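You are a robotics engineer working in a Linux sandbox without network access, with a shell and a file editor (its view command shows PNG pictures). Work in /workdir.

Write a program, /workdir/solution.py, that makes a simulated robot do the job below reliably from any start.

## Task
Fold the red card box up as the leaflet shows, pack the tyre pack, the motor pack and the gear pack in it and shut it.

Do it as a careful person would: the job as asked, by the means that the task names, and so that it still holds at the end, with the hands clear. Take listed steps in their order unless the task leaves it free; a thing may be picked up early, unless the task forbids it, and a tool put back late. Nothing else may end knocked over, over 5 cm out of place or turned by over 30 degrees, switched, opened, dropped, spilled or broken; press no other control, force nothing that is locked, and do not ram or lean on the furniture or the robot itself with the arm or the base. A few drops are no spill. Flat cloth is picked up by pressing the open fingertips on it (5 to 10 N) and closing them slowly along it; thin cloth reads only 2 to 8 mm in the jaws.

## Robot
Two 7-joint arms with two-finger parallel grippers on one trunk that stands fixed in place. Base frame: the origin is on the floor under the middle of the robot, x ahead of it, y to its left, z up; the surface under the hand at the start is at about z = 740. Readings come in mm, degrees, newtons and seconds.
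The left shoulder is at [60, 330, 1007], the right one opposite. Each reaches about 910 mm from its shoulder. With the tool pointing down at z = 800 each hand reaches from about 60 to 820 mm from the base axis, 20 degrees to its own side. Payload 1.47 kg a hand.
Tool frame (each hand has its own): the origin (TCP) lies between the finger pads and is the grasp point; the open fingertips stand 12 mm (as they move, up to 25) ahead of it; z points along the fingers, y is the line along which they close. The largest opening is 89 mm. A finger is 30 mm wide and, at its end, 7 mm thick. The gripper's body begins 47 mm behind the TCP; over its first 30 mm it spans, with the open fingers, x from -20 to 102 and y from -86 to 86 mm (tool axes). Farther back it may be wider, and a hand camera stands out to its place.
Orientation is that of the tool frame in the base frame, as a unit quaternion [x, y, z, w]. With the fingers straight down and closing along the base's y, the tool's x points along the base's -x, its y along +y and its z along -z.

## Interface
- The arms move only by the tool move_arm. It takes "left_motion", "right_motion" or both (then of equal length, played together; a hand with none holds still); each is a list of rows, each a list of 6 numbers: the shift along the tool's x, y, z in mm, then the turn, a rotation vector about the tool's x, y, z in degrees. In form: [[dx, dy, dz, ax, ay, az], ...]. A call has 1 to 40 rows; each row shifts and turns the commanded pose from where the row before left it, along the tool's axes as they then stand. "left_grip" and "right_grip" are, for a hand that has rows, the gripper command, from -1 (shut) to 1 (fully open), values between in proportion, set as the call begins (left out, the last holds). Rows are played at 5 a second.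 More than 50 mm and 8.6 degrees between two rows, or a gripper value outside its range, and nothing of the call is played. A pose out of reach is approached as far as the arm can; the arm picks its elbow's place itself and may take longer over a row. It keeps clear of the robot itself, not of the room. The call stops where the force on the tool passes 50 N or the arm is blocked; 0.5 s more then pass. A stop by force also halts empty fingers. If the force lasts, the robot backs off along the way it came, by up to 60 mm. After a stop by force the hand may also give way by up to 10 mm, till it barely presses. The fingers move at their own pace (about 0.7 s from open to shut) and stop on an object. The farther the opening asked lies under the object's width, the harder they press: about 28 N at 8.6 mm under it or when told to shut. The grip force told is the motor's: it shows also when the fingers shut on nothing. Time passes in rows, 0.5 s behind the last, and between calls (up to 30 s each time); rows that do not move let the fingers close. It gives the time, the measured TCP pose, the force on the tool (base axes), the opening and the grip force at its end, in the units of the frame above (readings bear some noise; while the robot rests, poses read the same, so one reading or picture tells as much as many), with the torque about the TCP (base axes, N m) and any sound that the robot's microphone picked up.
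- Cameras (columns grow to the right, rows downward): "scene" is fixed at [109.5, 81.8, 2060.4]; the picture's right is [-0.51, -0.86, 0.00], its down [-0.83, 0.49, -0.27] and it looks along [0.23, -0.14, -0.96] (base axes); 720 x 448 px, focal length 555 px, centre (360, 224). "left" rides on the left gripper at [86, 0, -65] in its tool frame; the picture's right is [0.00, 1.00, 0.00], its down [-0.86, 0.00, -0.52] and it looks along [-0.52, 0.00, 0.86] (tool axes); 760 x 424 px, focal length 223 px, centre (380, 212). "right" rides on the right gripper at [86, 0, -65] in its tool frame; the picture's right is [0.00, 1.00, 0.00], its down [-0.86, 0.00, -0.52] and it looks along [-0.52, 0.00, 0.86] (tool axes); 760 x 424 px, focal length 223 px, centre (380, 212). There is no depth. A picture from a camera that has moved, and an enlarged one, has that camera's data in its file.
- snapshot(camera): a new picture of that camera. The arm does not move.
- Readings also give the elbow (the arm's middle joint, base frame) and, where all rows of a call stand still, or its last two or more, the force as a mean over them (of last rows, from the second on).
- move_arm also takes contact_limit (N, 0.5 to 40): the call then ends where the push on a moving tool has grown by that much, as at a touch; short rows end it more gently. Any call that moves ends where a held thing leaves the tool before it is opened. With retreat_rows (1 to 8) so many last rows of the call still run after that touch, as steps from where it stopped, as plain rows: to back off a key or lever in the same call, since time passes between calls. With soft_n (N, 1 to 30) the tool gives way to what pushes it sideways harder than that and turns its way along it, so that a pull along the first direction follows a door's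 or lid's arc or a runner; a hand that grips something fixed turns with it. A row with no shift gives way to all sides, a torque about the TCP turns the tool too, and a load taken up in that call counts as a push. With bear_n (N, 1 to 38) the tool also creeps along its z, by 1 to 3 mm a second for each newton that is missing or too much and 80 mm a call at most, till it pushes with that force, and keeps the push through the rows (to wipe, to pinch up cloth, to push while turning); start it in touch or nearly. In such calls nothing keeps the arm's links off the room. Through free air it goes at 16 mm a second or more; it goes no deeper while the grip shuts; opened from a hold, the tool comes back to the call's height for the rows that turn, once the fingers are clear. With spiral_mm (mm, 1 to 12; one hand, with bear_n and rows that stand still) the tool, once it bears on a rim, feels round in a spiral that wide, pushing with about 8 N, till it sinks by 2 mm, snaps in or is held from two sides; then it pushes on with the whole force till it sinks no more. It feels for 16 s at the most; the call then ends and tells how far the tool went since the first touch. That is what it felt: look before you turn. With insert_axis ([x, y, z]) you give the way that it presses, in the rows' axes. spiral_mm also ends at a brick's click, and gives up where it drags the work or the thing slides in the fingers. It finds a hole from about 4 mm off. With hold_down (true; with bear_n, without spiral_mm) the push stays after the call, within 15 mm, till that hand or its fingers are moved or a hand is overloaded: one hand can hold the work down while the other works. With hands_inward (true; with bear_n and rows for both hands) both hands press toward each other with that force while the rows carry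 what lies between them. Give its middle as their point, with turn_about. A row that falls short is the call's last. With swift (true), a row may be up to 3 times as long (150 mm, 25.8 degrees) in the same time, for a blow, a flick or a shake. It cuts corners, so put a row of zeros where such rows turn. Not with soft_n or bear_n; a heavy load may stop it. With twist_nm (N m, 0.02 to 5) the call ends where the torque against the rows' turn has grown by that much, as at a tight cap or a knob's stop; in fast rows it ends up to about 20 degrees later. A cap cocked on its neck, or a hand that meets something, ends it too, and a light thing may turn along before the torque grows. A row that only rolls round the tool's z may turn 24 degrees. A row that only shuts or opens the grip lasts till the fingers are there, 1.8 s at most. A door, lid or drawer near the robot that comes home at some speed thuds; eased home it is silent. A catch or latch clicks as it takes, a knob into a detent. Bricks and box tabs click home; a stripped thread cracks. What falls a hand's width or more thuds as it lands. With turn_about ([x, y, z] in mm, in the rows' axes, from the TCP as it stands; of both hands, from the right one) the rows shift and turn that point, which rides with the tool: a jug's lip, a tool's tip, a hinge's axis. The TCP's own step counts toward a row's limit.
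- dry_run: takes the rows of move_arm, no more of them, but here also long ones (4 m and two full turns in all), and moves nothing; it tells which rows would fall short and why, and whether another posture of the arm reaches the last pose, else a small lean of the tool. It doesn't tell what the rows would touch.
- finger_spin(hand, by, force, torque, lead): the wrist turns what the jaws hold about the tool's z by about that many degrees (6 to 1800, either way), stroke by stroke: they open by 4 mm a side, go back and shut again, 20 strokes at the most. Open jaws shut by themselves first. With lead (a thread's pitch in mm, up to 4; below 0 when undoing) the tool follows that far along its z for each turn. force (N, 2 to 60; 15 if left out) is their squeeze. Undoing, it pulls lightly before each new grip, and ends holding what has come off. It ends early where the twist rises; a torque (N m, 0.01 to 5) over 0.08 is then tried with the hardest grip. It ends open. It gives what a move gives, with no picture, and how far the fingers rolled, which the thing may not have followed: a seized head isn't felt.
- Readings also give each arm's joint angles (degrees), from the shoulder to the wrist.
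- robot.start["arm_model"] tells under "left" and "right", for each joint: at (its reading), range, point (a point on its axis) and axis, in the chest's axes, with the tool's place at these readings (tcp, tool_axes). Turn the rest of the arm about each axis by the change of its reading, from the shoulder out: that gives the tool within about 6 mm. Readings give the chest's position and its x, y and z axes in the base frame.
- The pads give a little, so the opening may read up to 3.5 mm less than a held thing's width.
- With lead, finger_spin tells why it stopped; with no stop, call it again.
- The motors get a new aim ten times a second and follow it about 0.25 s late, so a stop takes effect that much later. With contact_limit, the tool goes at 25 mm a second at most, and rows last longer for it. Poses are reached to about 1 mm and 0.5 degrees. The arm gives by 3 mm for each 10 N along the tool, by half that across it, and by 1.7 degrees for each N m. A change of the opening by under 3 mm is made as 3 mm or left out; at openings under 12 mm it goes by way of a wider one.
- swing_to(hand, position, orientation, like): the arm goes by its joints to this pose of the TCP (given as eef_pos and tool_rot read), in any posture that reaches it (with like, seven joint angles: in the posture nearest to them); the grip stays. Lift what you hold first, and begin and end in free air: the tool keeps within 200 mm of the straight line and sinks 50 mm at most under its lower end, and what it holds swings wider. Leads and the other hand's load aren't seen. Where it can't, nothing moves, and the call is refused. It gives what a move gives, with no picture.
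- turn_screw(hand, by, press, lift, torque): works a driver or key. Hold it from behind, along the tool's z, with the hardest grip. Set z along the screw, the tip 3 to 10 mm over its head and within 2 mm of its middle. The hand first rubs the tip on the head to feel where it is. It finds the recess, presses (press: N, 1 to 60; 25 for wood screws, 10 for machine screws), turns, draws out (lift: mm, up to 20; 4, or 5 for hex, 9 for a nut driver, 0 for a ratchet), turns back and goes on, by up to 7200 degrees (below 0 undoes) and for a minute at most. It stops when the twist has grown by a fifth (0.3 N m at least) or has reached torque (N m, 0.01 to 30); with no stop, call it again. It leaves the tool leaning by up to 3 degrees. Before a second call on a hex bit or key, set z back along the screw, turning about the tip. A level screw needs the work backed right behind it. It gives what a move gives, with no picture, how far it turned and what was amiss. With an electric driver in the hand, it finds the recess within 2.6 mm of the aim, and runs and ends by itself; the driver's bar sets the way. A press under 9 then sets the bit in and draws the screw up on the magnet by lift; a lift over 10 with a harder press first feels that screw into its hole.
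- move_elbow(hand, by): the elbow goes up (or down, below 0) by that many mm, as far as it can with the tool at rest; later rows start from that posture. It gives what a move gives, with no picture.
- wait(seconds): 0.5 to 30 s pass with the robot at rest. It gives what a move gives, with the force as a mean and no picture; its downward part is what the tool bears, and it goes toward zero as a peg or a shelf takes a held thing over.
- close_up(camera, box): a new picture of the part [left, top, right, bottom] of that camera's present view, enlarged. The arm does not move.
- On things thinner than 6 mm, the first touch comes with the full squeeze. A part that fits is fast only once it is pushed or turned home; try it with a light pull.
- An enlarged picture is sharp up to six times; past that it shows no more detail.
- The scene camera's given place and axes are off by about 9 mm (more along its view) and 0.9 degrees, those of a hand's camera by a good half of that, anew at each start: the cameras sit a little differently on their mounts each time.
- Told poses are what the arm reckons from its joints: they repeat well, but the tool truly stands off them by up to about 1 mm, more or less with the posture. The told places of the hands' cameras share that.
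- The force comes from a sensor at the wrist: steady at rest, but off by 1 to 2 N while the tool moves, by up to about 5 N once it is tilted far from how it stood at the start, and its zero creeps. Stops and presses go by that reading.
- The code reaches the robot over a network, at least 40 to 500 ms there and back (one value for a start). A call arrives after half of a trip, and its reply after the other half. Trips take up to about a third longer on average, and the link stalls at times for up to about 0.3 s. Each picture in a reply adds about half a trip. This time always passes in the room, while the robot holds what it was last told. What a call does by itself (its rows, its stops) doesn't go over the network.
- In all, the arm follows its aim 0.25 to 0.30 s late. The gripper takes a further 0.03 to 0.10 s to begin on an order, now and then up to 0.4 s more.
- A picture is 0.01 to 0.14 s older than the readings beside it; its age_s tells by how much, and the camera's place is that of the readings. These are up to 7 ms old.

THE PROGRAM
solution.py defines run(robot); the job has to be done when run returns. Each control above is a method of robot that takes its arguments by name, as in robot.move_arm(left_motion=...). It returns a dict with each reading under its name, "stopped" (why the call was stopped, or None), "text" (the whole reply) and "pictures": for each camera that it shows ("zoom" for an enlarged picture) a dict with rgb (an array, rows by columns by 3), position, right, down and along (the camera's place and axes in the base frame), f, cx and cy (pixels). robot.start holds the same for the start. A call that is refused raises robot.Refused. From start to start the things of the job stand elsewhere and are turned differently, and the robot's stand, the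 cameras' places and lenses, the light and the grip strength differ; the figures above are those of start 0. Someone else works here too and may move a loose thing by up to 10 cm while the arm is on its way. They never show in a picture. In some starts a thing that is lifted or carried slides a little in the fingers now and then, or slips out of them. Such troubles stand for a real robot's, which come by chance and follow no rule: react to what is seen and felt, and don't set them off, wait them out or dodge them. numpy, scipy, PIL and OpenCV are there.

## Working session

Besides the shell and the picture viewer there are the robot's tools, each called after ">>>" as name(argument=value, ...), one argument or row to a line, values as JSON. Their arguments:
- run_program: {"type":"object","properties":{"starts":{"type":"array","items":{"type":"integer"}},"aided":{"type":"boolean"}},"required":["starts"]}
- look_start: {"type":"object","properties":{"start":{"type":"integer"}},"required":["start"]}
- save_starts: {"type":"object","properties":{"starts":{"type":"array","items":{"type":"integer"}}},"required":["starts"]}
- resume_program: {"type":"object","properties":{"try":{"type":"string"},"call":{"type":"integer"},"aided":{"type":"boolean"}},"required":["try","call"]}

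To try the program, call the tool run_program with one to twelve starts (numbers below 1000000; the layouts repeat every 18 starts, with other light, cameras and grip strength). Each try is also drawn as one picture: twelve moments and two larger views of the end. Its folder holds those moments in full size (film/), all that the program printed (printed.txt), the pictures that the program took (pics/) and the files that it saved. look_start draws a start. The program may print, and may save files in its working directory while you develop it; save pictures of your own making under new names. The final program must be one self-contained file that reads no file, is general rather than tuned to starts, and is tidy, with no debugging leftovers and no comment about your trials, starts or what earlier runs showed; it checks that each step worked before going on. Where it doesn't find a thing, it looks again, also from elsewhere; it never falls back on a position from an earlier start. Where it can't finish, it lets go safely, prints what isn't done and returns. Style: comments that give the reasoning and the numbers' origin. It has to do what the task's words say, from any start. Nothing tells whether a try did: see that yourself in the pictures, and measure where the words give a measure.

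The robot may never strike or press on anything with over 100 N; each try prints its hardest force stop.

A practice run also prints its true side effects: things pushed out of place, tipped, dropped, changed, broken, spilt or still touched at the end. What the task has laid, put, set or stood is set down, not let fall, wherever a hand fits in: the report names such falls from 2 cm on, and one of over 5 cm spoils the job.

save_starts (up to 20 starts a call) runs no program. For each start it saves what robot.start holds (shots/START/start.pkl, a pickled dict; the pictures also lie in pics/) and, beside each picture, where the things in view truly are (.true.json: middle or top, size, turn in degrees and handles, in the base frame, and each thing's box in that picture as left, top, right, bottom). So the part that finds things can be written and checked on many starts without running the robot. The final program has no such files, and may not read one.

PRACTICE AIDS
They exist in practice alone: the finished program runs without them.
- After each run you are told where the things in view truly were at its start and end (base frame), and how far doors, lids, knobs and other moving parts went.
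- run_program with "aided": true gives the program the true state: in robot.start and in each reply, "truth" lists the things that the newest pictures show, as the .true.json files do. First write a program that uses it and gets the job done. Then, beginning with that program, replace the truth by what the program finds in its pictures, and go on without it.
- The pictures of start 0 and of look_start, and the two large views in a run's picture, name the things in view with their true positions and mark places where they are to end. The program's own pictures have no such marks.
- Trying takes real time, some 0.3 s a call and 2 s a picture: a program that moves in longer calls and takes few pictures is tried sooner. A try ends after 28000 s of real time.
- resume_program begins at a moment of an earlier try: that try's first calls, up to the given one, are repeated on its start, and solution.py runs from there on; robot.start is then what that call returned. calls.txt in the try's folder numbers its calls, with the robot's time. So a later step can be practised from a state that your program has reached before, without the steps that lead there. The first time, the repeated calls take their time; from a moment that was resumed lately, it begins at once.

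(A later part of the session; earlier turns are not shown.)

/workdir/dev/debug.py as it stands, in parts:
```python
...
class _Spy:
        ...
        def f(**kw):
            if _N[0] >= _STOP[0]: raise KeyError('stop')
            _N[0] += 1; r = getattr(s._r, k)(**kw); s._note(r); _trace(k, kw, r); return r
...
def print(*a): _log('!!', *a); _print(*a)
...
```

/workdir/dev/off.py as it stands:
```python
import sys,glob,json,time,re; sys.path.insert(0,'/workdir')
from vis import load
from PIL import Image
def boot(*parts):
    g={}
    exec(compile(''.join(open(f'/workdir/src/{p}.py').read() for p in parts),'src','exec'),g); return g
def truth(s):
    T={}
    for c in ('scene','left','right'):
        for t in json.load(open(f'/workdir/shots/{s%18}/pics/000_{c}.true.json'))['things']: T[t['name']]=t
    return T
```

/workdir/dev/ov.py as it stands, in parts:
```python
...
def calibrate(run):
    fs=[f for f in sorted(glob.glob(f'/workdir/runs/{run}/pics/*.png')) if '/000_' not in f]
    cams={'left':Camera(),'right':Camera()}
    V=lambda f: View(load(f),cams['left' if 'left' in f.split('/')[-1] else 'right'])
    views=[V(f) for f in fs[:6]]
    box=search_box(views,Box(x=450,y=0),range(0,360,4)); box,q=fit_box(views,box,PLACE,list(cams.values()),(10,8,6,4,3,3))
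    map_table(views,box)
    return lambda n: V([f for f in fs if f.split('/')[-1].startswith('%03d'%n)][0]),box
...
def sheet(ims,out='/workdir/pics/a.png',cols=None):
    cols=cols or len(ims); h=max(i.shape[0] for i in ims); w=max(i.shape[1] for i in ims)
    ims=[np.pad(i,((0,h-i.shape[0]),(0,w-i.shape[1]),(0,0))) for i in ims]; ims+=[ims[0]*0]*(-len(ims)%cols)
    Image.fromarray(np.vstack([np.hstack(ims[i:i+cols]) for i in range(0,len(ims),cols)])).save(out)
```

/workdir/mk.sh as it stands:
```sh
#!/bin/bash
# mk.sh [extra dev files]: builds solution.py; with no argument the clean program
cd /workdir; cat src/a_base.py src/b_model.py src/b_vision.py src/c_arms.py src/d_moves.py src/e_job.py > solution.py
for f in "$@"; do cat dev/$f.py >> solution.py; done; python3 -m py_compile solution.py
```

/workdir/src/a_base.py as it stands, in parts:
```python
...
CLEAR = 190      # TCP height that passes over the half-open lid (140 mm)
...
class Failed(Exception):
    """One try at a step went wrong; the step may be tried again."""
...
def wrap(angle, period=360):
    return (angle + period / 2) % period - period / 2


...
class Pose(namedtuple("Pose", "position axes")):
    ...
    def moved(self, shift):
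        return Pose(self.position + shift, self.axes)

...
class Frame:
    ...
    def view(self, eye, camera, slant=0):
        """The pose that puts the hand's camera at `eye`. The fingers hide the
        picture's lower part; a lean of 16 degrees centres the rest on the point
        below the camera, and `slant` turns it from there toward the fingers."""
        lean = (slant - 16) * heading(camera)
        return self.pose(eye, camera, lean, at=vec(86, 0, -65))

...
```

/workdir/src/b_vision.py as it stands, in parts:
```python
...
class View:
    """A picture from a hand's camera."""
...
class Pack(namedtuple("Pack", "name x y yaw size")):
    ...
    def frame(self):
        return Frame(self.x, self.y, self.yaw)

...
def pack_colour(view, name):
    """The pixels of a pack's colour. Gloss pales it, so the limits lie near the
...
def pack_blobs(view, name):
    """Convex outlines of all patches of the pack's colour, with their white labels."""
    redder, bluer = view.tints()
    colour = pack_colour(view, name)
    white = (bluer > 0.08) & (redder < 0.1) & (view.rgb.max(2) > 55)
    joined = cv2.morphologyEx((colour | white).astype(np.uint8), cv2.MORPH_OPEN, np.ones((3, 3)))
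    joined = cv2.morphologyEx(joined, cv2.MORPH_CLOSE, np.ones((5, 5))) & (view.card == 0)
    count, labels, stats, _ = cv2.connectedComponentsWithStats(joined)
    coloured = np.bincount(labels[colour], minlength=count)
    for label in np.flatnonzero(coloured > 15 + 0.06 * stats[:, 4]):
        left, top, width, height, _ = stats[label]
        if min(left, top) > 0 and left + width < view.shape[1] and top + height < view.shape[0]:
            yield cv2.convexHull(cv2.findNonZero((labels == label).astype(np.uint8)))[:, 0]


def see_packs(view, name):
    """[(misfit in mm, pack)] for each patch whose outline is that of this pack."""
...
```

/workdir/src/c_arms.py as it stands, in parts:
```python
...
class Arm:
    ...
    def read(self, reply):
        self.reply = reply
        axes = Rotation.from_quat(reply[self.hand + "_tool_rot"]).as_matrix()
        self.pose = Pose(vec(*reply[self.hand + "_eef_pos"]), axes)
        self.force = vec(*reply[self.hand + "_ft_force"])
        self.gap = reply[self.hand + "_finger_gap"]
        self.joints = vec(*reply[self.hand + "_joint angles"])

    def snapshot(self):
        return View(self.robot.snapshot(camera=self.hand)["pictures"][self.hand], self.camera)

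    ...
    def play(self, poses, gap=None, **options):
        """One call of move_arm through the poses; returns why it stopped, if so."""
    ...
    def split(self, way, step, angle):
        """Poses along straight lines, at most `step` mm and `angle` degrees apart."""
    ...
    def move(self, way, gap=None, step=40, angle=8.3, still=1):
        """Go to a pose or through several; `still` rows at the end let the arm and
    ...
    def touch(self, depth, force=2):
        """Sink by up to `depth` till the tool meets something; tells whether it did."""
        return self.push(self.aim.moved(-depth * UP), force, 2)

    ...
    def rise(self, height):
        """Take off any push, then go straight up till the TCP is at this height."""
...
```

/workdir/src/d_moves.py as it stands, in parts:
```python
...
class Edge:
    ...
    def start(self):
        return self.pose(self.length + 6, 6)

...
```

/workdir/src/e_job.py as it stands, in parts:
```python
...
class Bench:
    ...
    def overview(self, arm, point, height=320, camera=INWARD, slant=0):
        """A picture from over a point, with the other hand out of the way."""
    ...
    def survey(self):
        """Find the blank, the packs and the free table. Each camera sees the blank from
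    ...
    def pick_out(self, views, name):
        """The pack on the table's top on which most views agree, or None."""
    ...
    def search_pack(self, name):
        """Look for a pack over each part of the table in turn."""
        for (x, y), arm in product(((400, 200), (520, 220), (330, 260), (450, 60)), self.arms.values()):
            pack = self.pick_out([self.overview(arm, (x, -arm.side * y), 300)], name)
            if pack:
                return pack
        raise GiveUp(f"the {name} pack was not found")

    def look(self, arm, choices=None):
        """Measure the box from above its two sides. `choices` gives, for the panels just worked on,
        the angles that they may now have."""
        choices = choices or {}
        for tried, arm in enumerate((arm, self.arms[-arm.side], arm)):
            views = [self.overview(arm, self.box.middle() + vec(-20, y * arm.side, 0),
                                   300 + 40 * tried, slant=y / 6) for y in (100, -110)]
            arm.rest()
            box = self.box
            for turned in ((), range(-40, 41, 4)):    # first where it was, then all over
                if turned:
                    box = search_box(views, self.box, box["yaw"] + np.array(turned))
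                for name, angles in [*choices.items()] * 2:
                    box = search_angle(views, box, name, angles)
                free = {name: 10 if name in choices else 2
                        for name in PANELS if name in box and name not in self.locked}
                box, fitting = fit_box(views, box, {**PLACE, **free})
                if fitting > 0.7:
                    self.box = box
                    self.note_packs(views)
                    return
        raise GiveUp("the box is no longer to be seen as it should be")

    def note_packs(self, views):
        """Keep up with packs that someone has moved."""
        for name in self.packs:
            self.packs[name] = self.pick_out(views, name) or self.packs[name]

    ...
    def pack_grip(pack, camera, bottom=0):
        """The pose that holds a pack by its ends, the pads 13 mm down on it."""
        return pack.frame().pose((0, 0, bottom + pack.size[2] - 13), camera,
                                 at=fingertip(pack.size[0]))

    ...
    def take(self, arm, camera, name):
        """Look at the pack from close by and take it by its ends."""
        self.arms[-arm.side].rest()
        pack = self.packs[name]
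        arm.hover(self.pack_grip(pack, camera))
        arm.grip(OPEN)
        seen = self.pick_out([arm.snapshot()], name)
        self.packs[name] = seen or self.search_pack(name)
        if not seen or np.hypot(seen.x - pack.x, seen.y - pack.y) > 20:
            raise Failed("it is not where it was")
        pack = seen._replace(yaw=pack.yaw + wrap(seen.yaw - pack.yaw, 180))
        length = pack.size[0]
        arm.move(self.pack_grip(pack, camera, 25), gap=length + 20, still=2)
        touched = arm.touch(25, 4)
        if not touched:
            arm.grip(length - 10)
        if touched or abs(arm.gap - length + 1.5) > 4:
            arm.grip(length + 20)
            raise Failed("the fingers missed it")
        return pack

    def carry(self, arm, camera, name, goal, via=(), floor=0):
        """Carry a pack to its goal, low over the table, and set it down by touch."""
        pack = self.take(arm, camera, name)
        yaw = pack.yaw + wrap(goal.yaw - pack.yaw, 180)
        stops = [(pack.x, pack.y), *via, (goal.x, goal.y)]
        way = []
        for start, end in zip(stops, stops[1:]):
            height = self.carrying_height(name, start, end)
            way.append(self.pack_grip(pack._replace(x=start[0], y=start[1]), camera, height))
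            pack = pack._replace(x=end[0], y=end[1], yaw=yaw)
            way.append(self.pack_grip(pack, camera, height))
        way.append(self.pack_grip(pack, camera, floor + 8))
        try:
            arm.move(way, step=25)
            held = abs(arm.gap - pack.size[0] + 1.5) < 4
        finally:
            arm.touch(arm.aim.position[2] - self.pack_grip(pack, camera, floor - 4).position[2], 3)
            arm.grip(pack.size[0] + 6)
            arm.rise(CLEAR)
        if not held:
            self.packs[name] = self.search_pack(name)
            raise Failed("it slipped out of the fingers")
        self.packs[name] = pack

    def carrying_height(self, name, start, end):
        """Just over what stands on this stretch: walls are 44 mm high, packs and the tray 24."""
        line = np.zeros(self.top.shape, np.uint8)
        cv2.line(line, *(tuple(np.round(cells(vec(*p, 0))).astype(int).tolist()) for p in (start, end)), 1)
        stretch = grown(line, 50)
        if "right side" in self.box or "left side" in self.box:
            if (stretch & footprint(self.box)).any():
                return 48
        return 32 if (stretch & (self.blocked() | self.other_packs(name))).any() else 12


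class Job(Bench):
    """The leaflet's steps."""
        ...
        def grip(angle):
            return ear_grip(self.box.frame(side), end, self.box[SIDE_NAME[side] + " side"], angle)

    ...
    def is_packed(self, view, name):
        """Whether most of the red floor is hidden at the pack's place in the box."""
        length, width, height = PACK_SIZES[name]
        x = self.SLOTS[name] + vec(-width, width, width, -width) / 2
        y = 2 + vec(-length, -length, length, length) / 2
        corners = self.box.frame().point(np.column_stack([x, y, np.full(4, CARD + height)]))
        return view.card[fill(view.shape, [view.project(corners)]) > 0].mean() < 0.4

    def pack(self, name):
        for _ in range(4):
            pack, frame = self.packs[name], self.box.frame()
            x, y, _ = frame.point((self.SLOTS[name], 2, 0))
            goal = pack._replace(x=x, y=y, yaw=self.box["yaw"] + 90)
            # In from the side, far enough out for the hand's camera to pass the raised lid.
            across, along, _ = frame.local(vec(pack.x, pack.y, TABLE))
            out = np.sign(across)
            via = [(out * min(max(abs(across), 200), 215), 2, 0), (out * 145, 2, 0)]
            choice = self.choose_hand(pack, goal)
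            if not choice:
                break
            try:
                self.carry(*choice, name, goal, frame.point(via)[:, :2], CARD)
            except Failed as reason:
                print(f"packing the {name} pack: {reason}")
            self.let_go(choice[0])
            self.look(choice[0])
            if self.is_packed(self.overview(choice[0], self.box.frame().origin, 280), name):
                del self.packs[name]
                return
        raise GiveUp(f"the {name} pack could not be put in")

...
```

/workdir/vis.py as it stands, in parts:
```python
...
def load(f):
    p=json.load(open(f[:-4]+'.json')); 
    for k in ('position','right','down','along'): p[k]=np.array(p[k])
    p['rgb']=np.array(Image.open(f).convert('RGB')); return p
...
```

View /workdir/runs/043_start5/film.png

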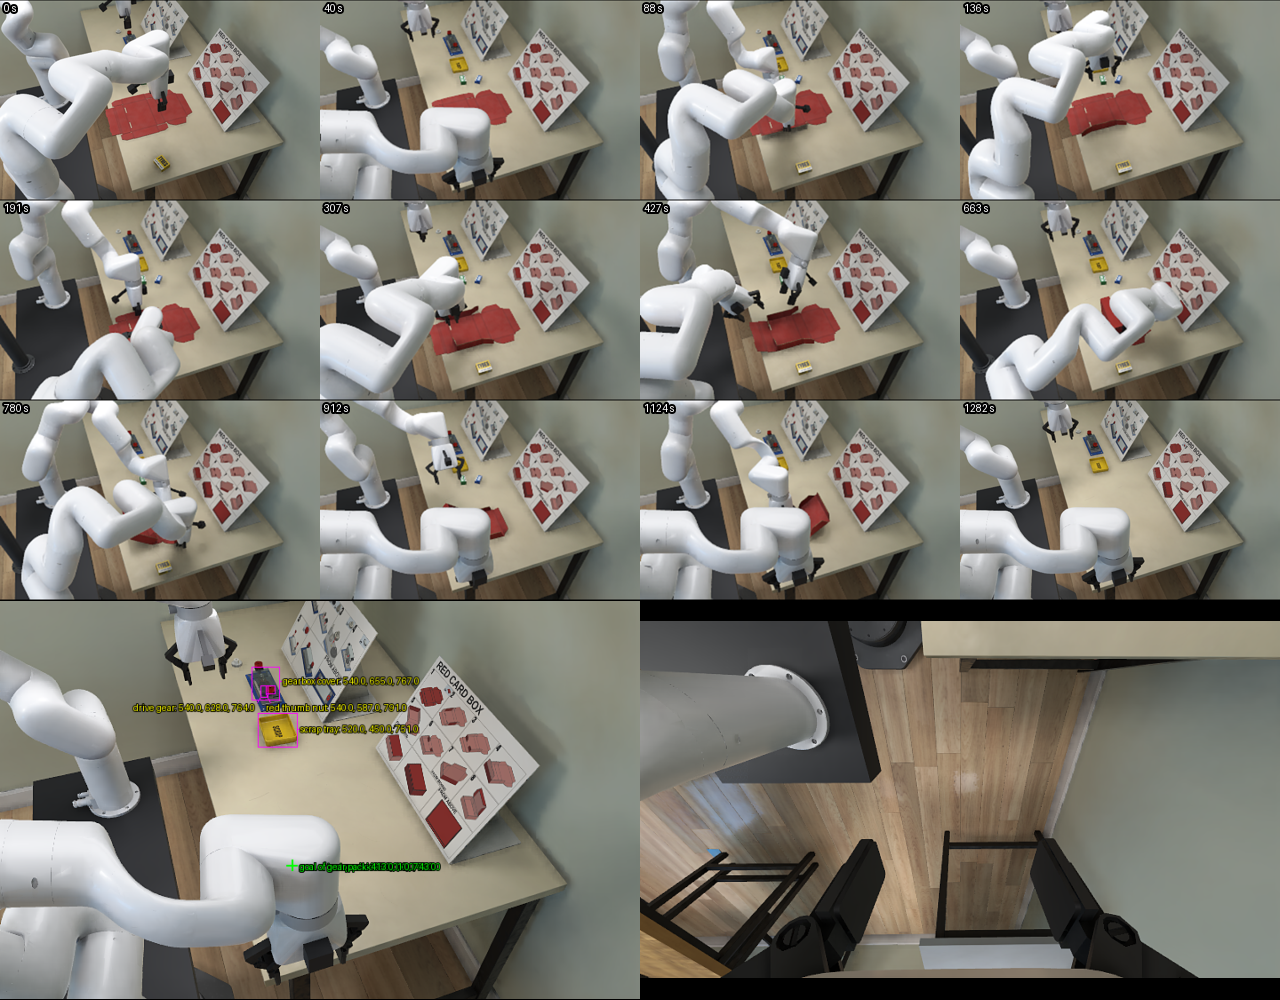

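```bash
cd /workdir && awk -F'[][]' '$2>=384 && $2<=480' runs/043_start5/log.txt | cut -c1-90;  awk '($1>=386 && $1<=392) || ($1>=428 && $1<=436) || ($1>=466 && $1<=473)' runs/043_start5/trace.txt | cut -c1-170
```

```text
[385]   look q0.75 417 1 270 err [-0.4  0.6 -0.3] floo=0 fron=89 top=80 inne=99 back=40 fl
[385] == put the tyre pack in
[390] !! packing the tyre pack: it is not where it was
[395]   look q0.76 417 0 270 err [-0.4  0.1 -0.2] floo=0 fron=89 top=80 inne=99 back=40 fl
[402] !! packing the tyre pack: it is not where it was
[407]   look q0.75 417 0 270 err [-0.3  0.1 -0.2] floo=0 fron=89 top=80 inne=99 back=40 fl
[415]   took tyre right gap 55.2 [ 435.7 -207.5  180.4] err [-0.3 -0.5 -0.6]
[419]   put tyre [418.6 -41.9 359.8] true ([419.0, -41.0, 754.0], 0.0, 0)
[425]   look q0.75 417 0 270 err [-0.1  0.2 -0.2] floo=0 fron=89 top=80 inne=99 back=40 fl
[427] == put the motor pack in
[435] !! packing the motor pack: the fingers missed it
[442]   look q0.73 417 -1 270 err [-0.  -0.8 -0.2] floo=0 fron=89 top=80 inne=99 back=40 f
[450]   took motor left gap 50.0 [443.  326.   83.6] err [-3.   1.   0.6]
[454]   put motor [419.    5.2 359.8] true ([419.0, 2.0, 755.0], -1.0, 0)
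[460]   look q0.75 417 -1 270 err [-0.3 -1.  -0.1] floo=0 fron=89 top=80 inne=99 back=40 f
[462] == put the gear pack in
[468]   took gear left gap 48.0 [586.6 299.4  52.9] err [-0.4 -0.6 -0.1]
[469]     stop stopped in row 17 (left hand): the held thing left the tool; the commanded 
[480] !! packing the gear pack: it slipped out of the fingers
386 swing r R[436.2 -208. 189.5] F[0. 0.1 -1.1] g88.8
387 move_ r R[436.1 -208. 189.5] F[0.3 0.5 -1.1] g88.8
389 swing r R[400. -264.6 213.7] F[-0.4 0.4 -1.3] g88.8
391 swing r R[445.2 12.8 236.2] F[0.3 0.2 -1.2] g88.8
428 swing r R[340.7 -379.9 284.8] F[0.2 0.4 -1.2] g88.8
429 swing l L[506.8 323.7 190.1] F[0.2 -0.4 -0.6] g88.8
430 move_ l L[506.6 323.9 190.2] F[0.2 -0.6 -0.6] g88.8
432 move_ l L[502.4 320.1 58.5] F[0.2 -0.4 -0.7] g70.0 mopa=(446, 326, 82, 0)
433 move_ l L[502.6 320.2 33.7] F[0.6 -0.3 -0.4] g70.0
434 move_ l L[502.7 320.2 33.8] F[0.1 -0.3 -0.4] g40.0
435 move_ l L[502.7 320.1 33.8] F[0.1 -0.6 -0.3] g70.0
436 move_ l L[502.3 320.1 190. ] F[0.4 -0.1 -0.4] g70.0
466 move_ l L[586.2 299. 55.2] F[0.1 -0.2 -0.4] g68.0
467 move_ l L[586.6 300. 30.5] F[0.4 -0.6 -0.4] g68.0
468 move_ l L[586.6 299.9 30.6] F[0.1 -0.1 -0.6] g48.0
469 move_ l L[418.5 107.5 78.5] F[0.8 -0.1 -0.9] g38.0 gepa=(419, 143, -180, 0) STOP
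470 move_ l L[418. 46.8 41. ] F[0. -0.1 -0.5] g38.0
471 move_ l L[418.5 46.8 29.6] F[0.1 -0.1 -0.5] g38.0
472 move_ l L[418.5 46.7 29.6] F[0.1 0.1 -0.8] g54.0
473 move_ l L[418.7 46.9 190.2] F[0.2 0.1 -0.7] g54.0
```

```bash
cd /workdir && python3 - <<'E'
p='dev/ov.py'; s=open(p).read()
s+='''
def pic_after(run,call):
    "picture numbers are not call numbers: the k-th snapshot call is the k-th picture"
    calls=[int(l.split()[0]) for l in open(f'/workdir/runs/{run}/calls.txt') if 'snapshot' in l]
    fs=[f for f in sorted(glob.glob(f'/workdir/runs/{run}/pics/*.png'),key=lambda f:int(f.split('/')[-1].split('_')[0])) if '/000_' not in f]
    return int(fs[[c>=call for c in calls].index(True)].split('/')[-1].split('_')[0])
'''
open(p,'w').write(s)
E
cat > dev/t8.py <<'E'
from ov import *
run='043_start5'; V,box=calibrate(run); ims=[]
for c,name in ((388,'tyre'),(412,'tyre'),(431,'motor'),(465,'gear')):
    v=V(pic_after(run,c)); im=np.clip(v.rgb,0,255).astype('u1').copy(); print(c,see_packs(v,name))
    m=pack_colour(v,name); im2=im.copy(); im2[m]=(255,0,255); H=list(pack_blobs(v,name))
    for h in H: cv2.polylines(im2,[h],True,(0,255,255))
    ims.append(cv2.resize(np.hstack([im[90:250,290:470],im2[90:250,290:470]]),None,fx=2,fy=2))
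sheet(ims,cols=2)
E
python3 dev/t8.py | cut -c1-250
```

```text
388 []
412 [(np.float64(0.8002772664279806), Pack(name='tyre', x=np.float64(435.71913642959294), y=np.float64(-207.51057058985637), yaw=np.float64(180.42514896120417), size=(56, 44, 22)))]
431 [(np.float64(1.3012850484844534), Pack(name='motor', x=np.float64(502.7286180317678), y=np.float64(319.8714878267781), yaw=np.float64(80.39919996335308), size=(50, 30, 24)))]
465 [(np.float64(0.9486975305827845), Pack(name='gear', x=np.float64(586.5977544680819), y=np.float64(299.43255058721485), yaw=np.float64(52.86081469424179), size=(48, 28, 20)))]
```

View /workdir/pics/a.png

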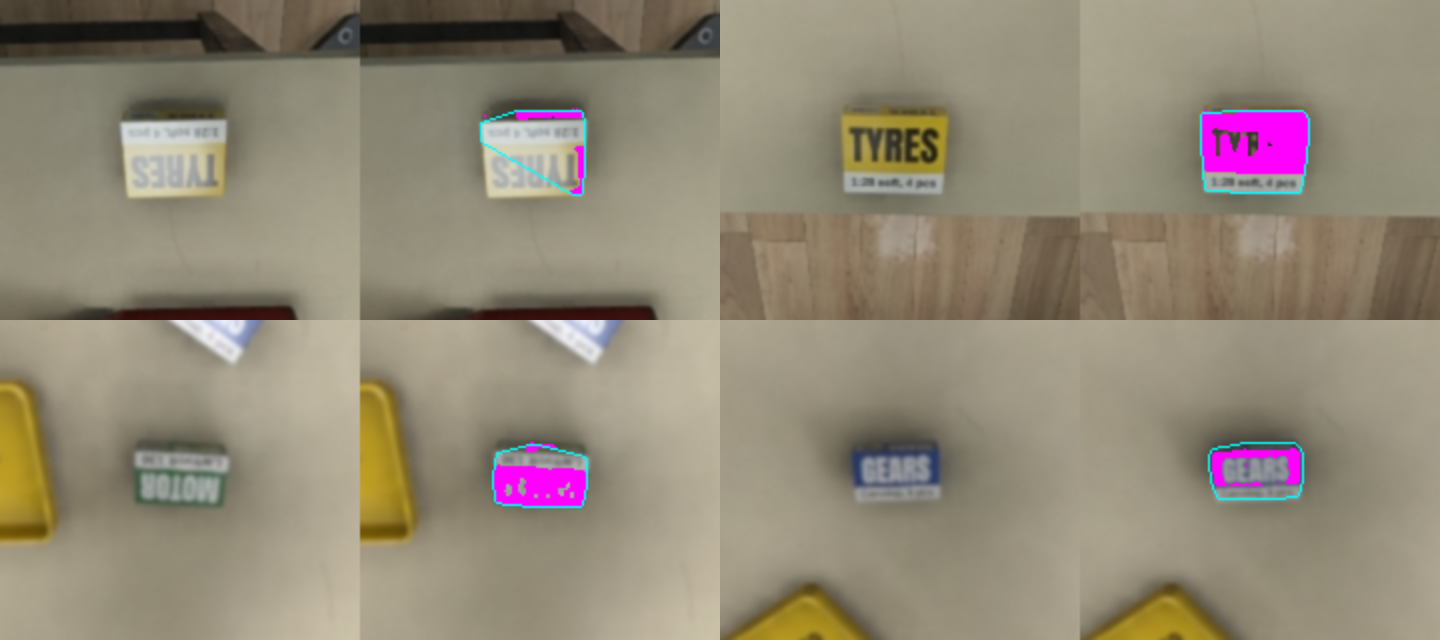

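```bash
cd /workdir && python3 - <<'E'
p='src/b_vision.py'; s=open(p).read()
s=s.replace('''    white = (bluer > 0.08) & (redder < 0.1) & (view.rgb.max(2) > 55)
''','''    green = view.rgb[..., 1]
    glossy = green > 1.18 * cv2.medianBlur(green.astype(np.uint8), 121)
    white = ((bluer > 0.08) | glossy) & (redder < 0.1) & (view.rgb.max(2) > 55)
''')
open(p,'w').write(s)
p='src/e_job.py'; s=open(p).read()
s=s.replace('''        seen = self.pick_out([arm.snapshot()], name)
        self.packs[name] = seen or self.search_pack(name)
''','''        seen = self.pick_out([arm.snapshot()], name)
        if not seen:    # gloss can wash a pack out, but only from within some 15 degrees
            arm.move(arm.aim.moved(-100 * arm.aim.axes[:, 0]))
            seen = self.pick_out([arm.snapshot()], name)
        self.packs[name] = seen or self.search_pack(name)
''')
s=s.replace('''        arm.move(self.pack_grip(pack, camera, 25), gap=length + 20, still=2)
        touched = arm.touch(25, 4)
''','''        arm.move([self.pack_grip(pack, camera, 140), self.pack_grip(pack, camera, 45)], gap=length + 20, still=2)
        touched = arm.touch(45, 4)
''')
a=s.index("        try:\n            arm.move(way, step=25)"); b=s.index("    def carrying_height")
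s=s[:a]+'''        try:
            for pose in way:
                if arm.play(arm.split(pose, 25, 8)) or abs(arm.gap - pack.size[0] + 1.5) > 4:
                    raise Failed("it slipped out of the fingers")
            arm.grip(None)
            arm.touch(12, 3)
            self.packs[name] = pack
        finally:
            arm.grip(pack.size[0] + 6)
            arm.rise(CLEAR)

'''+s[b:]
s=s.replace('''                if fitting > 0.7:
                    self.box = box
                    self.note_packs(views)
                    return
''','''                if fitting > 0.58:
                    self.box = box
                    self.note_packs(views)
                    return views
''')
s=s.replace('''            self.look(choice[0])
            if self.is_packed(self.overview(choice[0], self.box.frame().origin, 280), name):''','''            if all(self.is_packed(view, name) for view in self.look(choice[0])):''')
s=s.replace("            arm.grip(None)\n","            arm.move(arm.aim, still=2)\n")
open(p,'w').write(s)
E
python3 dev/t8.py | cut -c1-200; sed -n 1,30p dev/t6.py | cut -c1-200
```

```text
388 [(np.float64(0.6548494817515875), Pack(name='tyre', x=np.float64(435.1345671646864), y=np.float64(-206.2593804609617), yaw=np.float64(1.297371776363254), size=(56, 44, 22)))]
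412 [(np.float64(0.7460743686438033), Pack(name='tyre', x=np.float64(435.91882504966867), y=np.float64(-207.6640970716265), yaw=np.float64(180.4239133627597), size=(56, 44, 22)))]
431 [(np.float64(1.3012850484844534), Pack(name='motor', x=np.float64(502.7286180317678), y=np.float64(319.8714878267781), yaw=np.float64(80.39919996335308), size=(50, 30, 24)))]
465 [(np.float64(0.9486975305827845), Pack(name='gear', x=np.float64(586.5977544680819), y=np.float64(299.43255058721485), yaw=np.float64(52.86081469424179), size=(48, 28, 20)))]
from off import *
globals().update(boot('a_base','b_model','b_vision'))
s=5; E={h:Camera() for h in ('right','left')}
V=[View(load(f),E[f.split('_')[-1][:-4]]) for f in sorted(glob.glob(f'runs/036_start{s}/pics/*.png')) if '/000_' not in f]
b,q=fit_box(V,search_box(V,Box(x=450,y=0),range(0,360,4)),PLACE,list(E.values()),(10,8,6,4,3,3))
R=[]
for lean in range(0,50,2):
  for x0 in range(735,790,3):
    u,w=np.meshgrid(np.arange(-100,250,3.),np.arange(10,200,3.)); P=np.dstack([x0+w*sin(lean),u,740+w*cos(lean)])
    I=[(sample(v.card,v.project(P)),sample(1-v.dark,v.project(P))>.99) for v in (V[0],V[1],V[3],V[4])]
    e=[np.abs(a[0]-c[0])[a[1]&c[1]] for i,a in enumerate(I) for c in I[:i]]; R.append((np.concatenate(e).mean(),lean,x0))
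print(sorted(R)[:4])
```

```bash
cd /workdir && python3 - <<'E'
p='src/e_job.py'; s=open(p).read()
a=s.index("        way.append(self.pack_grip(pack, camera, floor + 8))"); b=s.index("    def carrying_height")
s=s[:a]+'''        way.append(self.pack_grip(pack, camera, floor + 14))

        def holds():
            return abs(arm.gap - pack.size[0] + 1.5) < 4

        carried = all(not arm.play(arm.split(pose, 25, 8)) and holds() for pose in way)
        if holds():
            arm.move(arm.aim, still=1)
            arm.touch(arm.aim.position[2] - self.pack_grip(pack, camera, floor - 4).position[2], 3)
        arm.grip(pack.size[0] + 6)
        arm.rise(CLEAR)
        if not carried:
            x, y, _ = arm.aim.position
            self.packs[name] = pack._replace(x=x, y=y)
            raise Failed("it slipped out of the fingers")
        self.packs[name] = pack

'''+s[b:]
open(p,'w').write(s)
E
cat > dev/t9.py <<'E'
from ov import *
import pickle
for s in range(12):
    class R: start=pickle.load(open(f'shots/{s}/start.pkl','rb'))
    J=Job(R); F=iter([f for f in sorted(glob.glob(f'runs/036_start{s}/pics/*.png')) if '/000_' not in f])
    J.overview=lambda arm,*a: View(load(next(F)),arm.camera); t=time.time()
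    J.survey(); T=truth(s)
    print(s,[ (n[0],round(np.hypot(p.x-T[n+' pack']['centre'][0],p.y-T[n+' pack']['centre'][1]),1),round(wrap(p.yaw-T[n+' pack']['yaw'],180))) for n,p in J.packs.items() if n+' pack' in T],'%.1f'%(time.time()-t))
E
python3 dev/t9.py | sed 's/np.float64//g'; ./mk.sh debug
```

```text
0 [('t', (3.3), -1), ('m', (1.2), 1), ('g', (1.0), -3)] 1.5
1 [('t', (0.6), 1), ('m', (2.1), -1), ('g', (1.3), 0)] 1.4
2 [('t', (1.7), 0), ('m', (1.0), 1), ('g', (1.3), 4)] 1.6
3 [('t', (0.6), -1), ('m', (2.6), 2), ('g', (1.4), 0)] 1.5
4 [('t', (2.5), 0), ('m', (5.8), 1), ('g', (2.4), -1)] 1.8
5 [('t', (5.0), 1), ('m', (0.9), -1), ('g', (0.4), 0)] 1.5
6 [('t', (1.8), 0), ('m', (4.1), 1), ('g', (4.9), 2)] 1.5
7 [('t', (2.6), 1), ('m', (3.2), 1), ('g', (3.1), -1)] 1.4
8 [('t', (2.7), 1), ('m', (2.7), 0), ('g', (3.6), 1)] 1.4
9 [('t', (1.4), -1), ('m', (1.8), 0), ('g', (0.5), 1)] 1.4
10 [('t', (1.2), 0), ('m', (1.2), -1), ('g', (1.0), -1)] 1.5
11 [('t', (1.4), 1), ('m', (2.5), 0), ('g', (4.0), 1)] 1.5
```

>>> run_program(
  starts=[0,12,6,9],
  aided=true,
)

```text
start 0: the program ran to its end; ended at 1105 s after 526 calls; force stops 0; side effects: none; picture: runs/044_start0/film.png
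truly, at the start (base frame, mm): red card box middle [496.0, -70.0, 741.0], turned -57.0 degrees; tyre pack middle [473.0, -309.0, 751.0], turned -81.0 degrees; red card box inside top [497.0, -69.0, 743.0], turned -57.0 degrees; motor pack middle [499.0, 174.0, 752.0], turned -132.0 degrees; gear pack middle [355.0, 156.0, 750.0], turned 137.0 degrees; scrap tray middle [520.0, 300.0, 751.0], turned -93.0 degrees; red card box wall top middle [407.0, -127.0, 741.0], turned to -0.0 degrees (shut 90.0, open 0.0); red card box inner wall middle [387.0, -140.0, 741.0], turned to 0.0 degrees (shut 90.0, open 0.0); red card box front wall middle [427.0, -114.0, 741.0], turned to -0.0 degrees (shut 90.0, open 0.0); red card box right front ear middle [484.0, -205.0, 741.0], turned to -0.0 degrees (shut 90.0, open 0.0); red card box left lid wing middle [579.0, 100.0, 741.0], turned to 0.0 degrees (shut 90.0, open 0.0); red card box left back ear middle [506.0, 65.0, 741.0], turned to 0.0 degrees (shut 90.0, open 0.0); red card box right side middle [554.0, -159.0, 741.0], turned to 0.0 degrees (shut 90.0, open 0.0); red thumb nut middle [540.0, 437.0, 791.0], turned -90.0 degrees; red card box left front ear middle [367.0, -25.0, 741.0], turned to -0.0 degrees (shut 90.0, open 0.0); red card box left side middle [437.0, 20.0, 741.0], turned to 0.0 degrees (shut 90.0, open 0.0)
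truly, at the end (base frame, mm): red card box middle [408.0, 1.0, 741.0], turned -91.0 degrees; tyre pack middle [407.0, -40.0, 754.0], turned -2.0 degrees; red card box inside top [410.0, 1.0, 743.0], turned -91.0 degrees; motor pack middle [407.0, 6.0, 755.0], turned 178.0 degrees; gear pack middle [410.0, 51.0, 753.0], turned 179.0 degrees; red thumb nut middle [540.0, 437.0, 791.0], turned -90.0 degrees; scrap tray middle [520.0, 300.0, 751.0], turned -93.0 degrees; gearbox cover middle [540.0, 505.0, 767.0], turned -90.0 degrees; drive gear middle [540.0, 478.0, 764.0], turned -84.0 degrees; red card box left side middle [409.0, 87.0, 762.0], turned to 90.9 degrees (shut 90.0, open 0.0); red card box right side middle [407.0, -86.0, 762.0], turned to 90.0 degrees (shut 90.0, open 0.0); red card box left lid wing middle [413.0, 81.0, 768.0], turned to 97.4 degrees (shut 90.0, open 0.0); red card box right lid wing middle [412.0, -80.0, 768.0], turned to 94.5 degrees (shut 90.0, open 0.0); red card box right back ear middle [466.0, -63.0, 762.0], turned to 89.3 degrees (shut 90.0, open 0.0); red card box left back ear middle [467.0, 63.0, 761.0], turned to 89.4 degrees (shut 90.0, open 0.0); new gear middle [490.0, 675.0, 750.0], turned -80.0 degrees
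truly, parts that move: red card box wall top turns from 90 (shut) to 0 (open) degrees: -0 at the start, -0 to 98.4 on the way, 82.5 at the end; red card box inner wall turns from 90 (shut) to 0 (open) degrees: 0 at the start, 0 to 108.5 on the way, 97.5 at the end; red card box front wall turns from 90 (shut) to 0 (open) degrees: -0 at the start, -0 to 90.8 on the way, 89.4 at the end; red card box right front ear turns from 90 (shut) to 0 (open) degrees: -0 at the start, -24.6 to 145.5 on the way, 89.5 at the end; red card box left lid wing turns from 90 (shut) to 0 (open) degrees: 0 at the start, 0 to 164.5 on the way, 97.4 at the end; red card box left back ear turns from 90 (shut) to 0 (open) degrees: 0 at the start, -42.2 to 145.9 on the way, 89.4 at the end; red card box right side turns from 90 (shut) to 0 (open) degrees: 0 at the start, 0 to 144.7 on the way, 90 at the end; red card box left front ear turns from 90 (shut) to 0 (open) degrees: -0 at the start, -42.3 to 144 on the way, 89.5 at the end

start 12: the program ran to its end; ended at 887 s after 440 calls; force stops 0; side effects: none; picture: runs/044_start12/film.png
truly, at the start (base frame, mm): red card box middle [455.0, 74.0, 741.0], turned 133.0 degrees; tyre pack middle [393.0, -196.0, 751.0], turned -173.0 degrees; red card box inside top [453.0, 72.0, 743.0], turned 133.0 degrees; motor pack middle [335.0, 266.0, 752.0], turned 13.0 degrees; gear pack middle [371.0, 335.0, 750.0], turned -58.0 degrees; red card box left back ear middle [468.0, -60.0, 741.0], turned to 0.0 degrees (shut 90.0, open 0.0); red card box left lid wing middle [403.0, -108.0, 741.0], turned to 0.0 degrees (shut 90.0, open 0.0); red card box right front ear middle [443.0, 209.0, 741.0], turned to -0.0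 degrees (shut 90.0, open 0.0); red card box left side middle [528.0, -5.0, 741.0], turned to 0.0 degrees (shut 90.0, open 0.0); scrap tray middle [420.0, 450.0, 751.0], turned -93.0 degrees; red card box lid middle [338.0, -35.0, 741.0], turned to -0.0 degrees (shut 90.0, open 0.0); red card box back wall middle [395.0, 17.0, 741.0], turned to -0.0 degrees (shut 90.0, open 0.0); red card box inner wall middle [549.0, 162.0, 741.0], turned to 0.0 degrees (shut 90.0, open 0.0); red card box right side middle [381.0, 152.0, 741.0], turned to 0.0 degrees (shut 90.0, open 0.0); red card box wall top middle [532.0, 146.0, 741.0], turned to -0.0 degrees (shut 90.0, open 0.0); red card box front wall middle [515.0, 130.0, 741.0], turned to -0.0 degrees (shut 90.0, open 0.0)
truly, at the end (base frame, mm): red card box middle [380.0, 1.0, 741.0], turned -90.0 degrees; tyre pack middle [382.0, -42.0, 754.0], turned -180.0 degrees; red card box inside top [382.0, 1.0, 743.0], turned -90.0 degrees; motor pack middle [335.0, 266.0, 752.0], turned 13.0 degrees; gear pack middle [371.0, 335.0, 750.0], turned -58.0 degrees; scrap tray middle [420.0, 450.0, 751.0], turned -93.0 degrees; red card box left side middle [380.0, 88.0, 762.0], turned to 88.5 degrees (shut 90.0, open 0.0); red card box right side middle [380.0, -86.0, 762.0], turned to 90.1 degrees (shut 90.0, open 0.0); red card box left lid wing middle [506.0, 81.0, 820.0], turned to 96.3 degrees (shut 90.0, open 0.0); red card box right lid wing middle [505.0, -80.0, 820.0], turned to 95.7 degrees (shut 90.0, open 0.0); red card box left back ear middle [440.0, 64.0, 762.0], turned to 85.6 degrees (shut 90.0, open 0.0); red card box right back ear middle [440.0, -63.0, 762.0], turned to 85.9 degrees (shut 90.0, open 0.0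); red card box wall top middle [321.0, 1.0, 783.0], turned to 81.2 degrees (shut 90.0, open 0.0)
truly, parts that move: red card box left back ear turns from 90 (shut) to 0 (open) degrees: 0 at the start, -25.8 to 145.3 on the way, 85.6 at the end; red card box left lid wing turns from 90 (shut) to 0 (open) degrees: 0 at the start, 0 to 161.2 on the way, 96.3 at the end; red card box right front ear turns from 90 (shut) to 0 (open) degrees: -0 at the start, -34.1 to 145.6 on the way, 89.5 at the end; red card box left side turns from 90 (shut) to 0 (open) degrees: 0 at the start, 0 to 145.2 on the way, 88.5 at the end; red card box lid turns from 90 (shut) to 0 (open) degrees: -0 at the start, -0.1 to 1.2 on the way, -0 at the end; red card box back wall turns from 90 (shut) to 0 (open) degrees: -0 at the start, -0.5 to 88 on the way, 42.3 at the end; red card box inner wall turns from 90 (shut) to 0 (open) degrees: 0 at the start, 0 to 108.4 on the way, 97.7 at the end; red card box right side turns from 90 (shut) to 0 (open) degrees: 0 at the start, -0.1 to 147.8 on the way, 90.1 at the end
packing the motor pack: the right arm cannot swing there: it found no way there; nothing moved
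packing the motor pack: the right arm cannot swing there: it found no way there; nothing moved
packing the motor pack: the right arm cannot swing there: it found no way there; nothing moved
packing the motor pack: the right arm cannot swing there: it found no way there; nothing moved
Stopped: the motor pack could not be put in. Not done: put the motor pack in, put the gear pack in, shut the lid.

start 6: the program ran to its end; ended at 1011 s after 491 calls; force stops 0; side effects: none; picture: runs/044_start6/film.png
truly, at the start (base frame, mm): red card box middle [503.0, 40.0, 741.0], turned -88.0 degrees; tyre pack middle [568.0, -179.0, 751.0], turned -24.0 degrees; red card box inside top [504.0, 40.0, 743.0], turned -88.0 degrees; motor pack middle [513.0, 220.0, 752.0], turned 177.0 degrees; gear pack middle [343.0, 244.0, 750.0], turned 146.0 degrees; scrap tray middle [520.0, 450.0, 751.0], turned -93.0 degrees; red card box left side middle [499.0, 147.0, 741.0], turned to 0.0 degrees (shut 90.0, open 0.0); red card box right front ear middle [423.0, -69.0, 741.0], turned to -0.0 degrees (shut 90.0, open 0.0); red thumb nut middle [540.0, 587.0, 791.0], turned -90.0 degrees; red card box left front ear middle [415.0, 144.0, 741.0], turned to -0.0 degrees (shut 90.0, open 0.0); red card box right side middle [506.0, -67.0, 741.0], turned to 0.0 degrees (shut 90.0, open 0.0); red card box left back ear middle [581.0, 150.0, 741.0], turned to 0.0 degrees (shut 90.0, open 0.0); red card box right back ear middle [588.0, -64.0, 741.0], turned to 0.0 degrees (shut 90.0, open 0.0); red card box front wall middle [421.0, 38.0, 741.0], turned to -0.0 degrees (shut 90.0, open 0.0); red card box wall top middle [397.0, 37.0, 741.0], turned to -0.0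 degrees (shut 90.0, open 0.0); red card box inner wall middle [373.0, 36.0, 741.0], turned to 0.0 degrees (shut 90.0, open 0.0)
truly, at the end (base frame, mm): red card box middle [410.0, 1.0, 741.0], turned -89.0 degrees; tyre pack middle [413.0, -41.0, 754.0], turned 1.0 degrees; red card box inside top [412.0, 1.0, 743.0], turned -89.0 degrees; motor pack middle [413.0, 7.0, 755.0], turned -179.0 degrees; gear pack middle [410.0, 49.0, 753.0], turned -179.0 degrees; scrap tray middle [520.0, 450.0, 751.0], turned -93.0 degrees; red thumb nut middle [540.0, 587.0, 791.0], turned -90.0 degrees; red card box left side middle [409.0, 88.0, 762.0], turned to 89.0 degrees (shut 90.0, open 0.0); red card box left lid wing middle [414.0, 82.0, 768.0], turned to 95.0 degrees (shut 90.0, open 0.0); red card box right side middle [411.0, -85.0, 762.0], turned to 90.6 degrees (shut 90.0, open 0.0); red card box right lid wing middle [415.0, -79.0, 768.0], turned to 96.9 degrees (shut 90.0, open 0.0); gearbox cover middle [540.0, 655.0, 767.0], turned -90.0 degrees; red card box left back ear middle [468.0, 66.0, 762.0], turned to 89.2 degrees (shut 90.0, open 0.0); red card box right back ear middle [469.0, -61.0, 762.0], turned to 89.3 degrees (shut 90.0, open 0.0); red card box wall top middle [351.0, 1.0, 783.0], turned to 81.8 degrees (shut 90.0, open 0.0)
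truly, parts that move: red card box left side turns from 90 (shut) to 0 (open) degrees: 0 at the start, -0.1 to 147.3 on the way, 89 at the end; red card box right front ear turns from 90 (shut) to 0 (open) degrees: -0 at the start, -42.1 to 143.7 on the way, 89.5 at the end; red card box left front ear turns from 90 (shut) to 0 (open) degrees: -0 at the start, -32 to 145.6 on the way, 89.5 at the end; red card box right side turns from 90 (shut) to 0 (open) degrees: 0 at the start, 0 to 149.8 on the way, 90.6 at the end; red card box left back ear turns from 90 (shut) to 0 (open) degrees: 0 at the start, -31.9 to 144.6 on the way, 89.2 at the end; red card box right back ear turns from 90 (shut) to 0 (open) degrees: 0 at the start, -42.1 to 145 on the way, 89.3 at the end; red card box front wall turns from 90 (shut) to 0 (open) degrees: -0 at the start, -0 to 90.7 on the way, 89.3 at the end; red card box wall top turns from 90 (shut) to 0 (open) degrees: -0 at the start, -0 to 98.4 on the way, 81.8 at the end

start 9: the program ran to its end; ended at 1246 s after 507 calls; force stops 0; side effects: none; picture: runs/044_start9/film.png
truly, at the start (base frame, mm): red card box middle [398.0, -93.0, 741.0], turned -64.0 degrees; tyre pack middle [282.0, -302.0, 751.0], turned -93.0 degrees; red card box inside top [399.0, -92.0, 743.0], turned -64.0 degrees; motor pack middle [270.0, 148.0, 752.0], turned 17.0 degrees; gear pack middle [612.0, 160.0, 750.0], turned 124.0 degrees; red card box right front ear middle [370.0, -226.0, 741.0], turned to -0.0 degrees (shut 90.0, open 0.0); red card box right side middle [446.0, -189.0, 741.0], turned to 0.0 degrees (shut 90.0, open 0.0); red card box left lid wing middle [499.0, 66.0, 741.0], turned to 0.0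 degrees (shut 90.0, open 0.0); red card box left back ear middle [423.0, 39.0, 741.0], turned to 0.0 degrees (shut 90.0, open 0.0); red card box right back ear middle [519.0, -152.0, 741.0], turned to 0.0 degrees (shut 90.0, open 0.0); scrap tray middle [420.0, 350.0, 751.0], turned -93.0 degrees; red card box left side middle [350.0, 3.0, 741.0], turned to 0.0 degrees (shut 90.0, open 0.0); red card box front wall middle [324.0, -129.0, 741.0], turned to -0.0 degrees (shut 90.0, open 0.0); red card box wall top middle [303.0, -140.0, 741.0], turned to -0.0 degrees (shut 90.0, open 0.0); red card box inner wall middle [282.0, -151.0, 741.0], turned to 0.0 degrees (shut 90.0, open 0.0); red card box lid middle [540.0, -22.0, 741.0], turned to -0.0 degrees (shut 90.0, open 0.0)
truly, at the end (base frame, mm): red card box middle [373.0, 0.0, 741.0], turned -90.0 degrees; tyre pack middle [373.0, -40.0, 754.0], turned 179.0 degrees; red card box inside top [375.0, 0.0, 743.0], turned -90.0 degrees; motor pack middle [376.0, 6.0, 755.0], turned -1.0 degrees; gear pack middle [375.0, 55.0, 753.0], turned 179.0 degrees; scrap tray middle [420.0, 350.0, 751.0], turned -93.0 degrees; red card box left side middle [374.0, 86.0, 762.0], turned to 90.6 degrees (shut 90.0, open 0.0); red card box right side middle [372.0, -86.0, 762.0], turned to 90.0 degrees (shut 90.0, open 0.0); red card box left lid wing middle [378.0, 81.0, 768.0], turned to 95.5 degrees (shut 90.0, open 0.0); red card box right lid wing middle [377.0, -80.0, 768.0], turned to 96.2 degrees (shut 90.0, open 0.0); leaflet middle [648.0, 555.0, 873.0], turned -90.0 degrees; red card box right back ear middle [431.0, -63.0, 762.0], turned to 89.3 degrees (shut 90.0, open 0.0); red card box left back ear middle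 [432.0, 63.0, 762.0], turned to 89.3 degrees (shut 90.0, open 0.0); red card box wall top middle [314.0, 1.0, 783.0], turned to 81.6 degrees (shut 90.0, open 0.0)
truly, parts that move: red card box right front ear turns from 90 (shut) to 0 (open) degrees: -0 at the start, -28 to 145.1 on the way, 89.5 at the end; red card box right side turns from 90 (shut) to 0 (open) degrees: 0 at the start, 0 to 146.5 on the way, 90 at the end; red card box left lid wing turns from 90 (shut) to 0 (open) degrees: 0 at the start, 0 to 161 on the way, 95.5 at the end; red card box left back ear turns from 90 (shut) to 0 (open) degrees: 0 at the start, -46.9 to 145.5 on the way, 89.3 at the end; red card box right back ear turns from 90 (shut) to 0 (open) degrees: 0 at the start, -28 to 145.2 on the way, 89.3 at the end; red card box left side turns from 90 (shut) to 0 (open) degrees: 0 at the start, 0 to 151 on the way, 90.6 at the end; red card box front wall turns from 90 (shut) to 0 (open) degrees: -0 at the start, -0 to 90.7 on the way, 89.3 at the end; red card box wall top turns from 90 (shut) to 0 (open) degrees: -0 at the start, -0 to 98.5 on the way, 81.6 at the end
```

```bash
cd /workdir; for r in runs/044_*; do echo $r; grep "!!\|poor\|stop\|heard\|spot\|end t\|Error" $r/log.txt | grep -v "left the tool" | cut -c1-150; done
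```

```text
runs/044_start0
[14] spot {'x': 416, 'y': 0, 'yaw': -90}
[14] spot {'x': 370, 'y': 0, 'yaw': -90}
[129]     poor fit 0.70 417 -5 270 err [-1.  -1.  -0.5]
[226]     heard click, click
[526] end t=1105
runs/044_start12
[14] spot {'x': 380, 'y': 0, 'yaw': -90}
[14] spot {'x': 328, 'y': 0, 'yaw': -90}
[145]     poor fit 0.64 382 2 270 err [ 0.6 -1.3 -0.5]
[203]     heard click, click
[350]     poor fit 0.69 328 6 269 err [ 0.5  1.2 -0.6]
[417] !! packing the motor pack: the right arm cannot swing there: it found no way there; nothing moved
[423] !! packing the motor pack: the right arm cannot swing there: it found no way there; nothing moved
[429] !! packing the motor pack: the right arm cannot swing there: it found no way there; nothing moved
[435] !! packing the motor pack: the right arm cannot swing there: it found no way there; nothing moved
[440] !! Stopped: the motor pack could not be put in. Not done: put the motor pack in, put the gear pack in, shut the lid.
[440] end t=887
runs/044_start6
[14] spot {'x': 416, 'y': 0, 'yaw': -90}
[14] spot {'x': 370, 'y': 0, 'yaw': -90}
[140]     poor fit 0.61 414 -2 271 err [-1.1  0.5  0.9]
[181]     poor fit 0.67 415 -3 272 err [1.3 1.4 0.7]
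[198]     heard click, click
[210]     poor fit 0.64 414 -3 272 err [-0.2 -0.3  1.2]
[343]     poor fit 0.70 368 4 270 err [-0.5 -2.8  0.5]
[457]     poor fit 0.69 415 0 271 err [-0.9  0.5  0.7]
[491] end t=1011
runs/044_start9
[14] spot {'x': 380, 'y': 0, 'yaw': -90}
[14] spot {'x': 340, 'y': 0, 'yaw': -90}
[212]     heard click, click
[358]     poor fit 0.69 335 11 268 err [ 1.   2.  -0.8]
[424]     poor fit 0.70 382 -1 270 err [ 1.   0.1 -0.1]
[470]     poor fit 0.70 382 -1 270 err [ 0.9  0.1 -0.1]
[507] end t=1245
```

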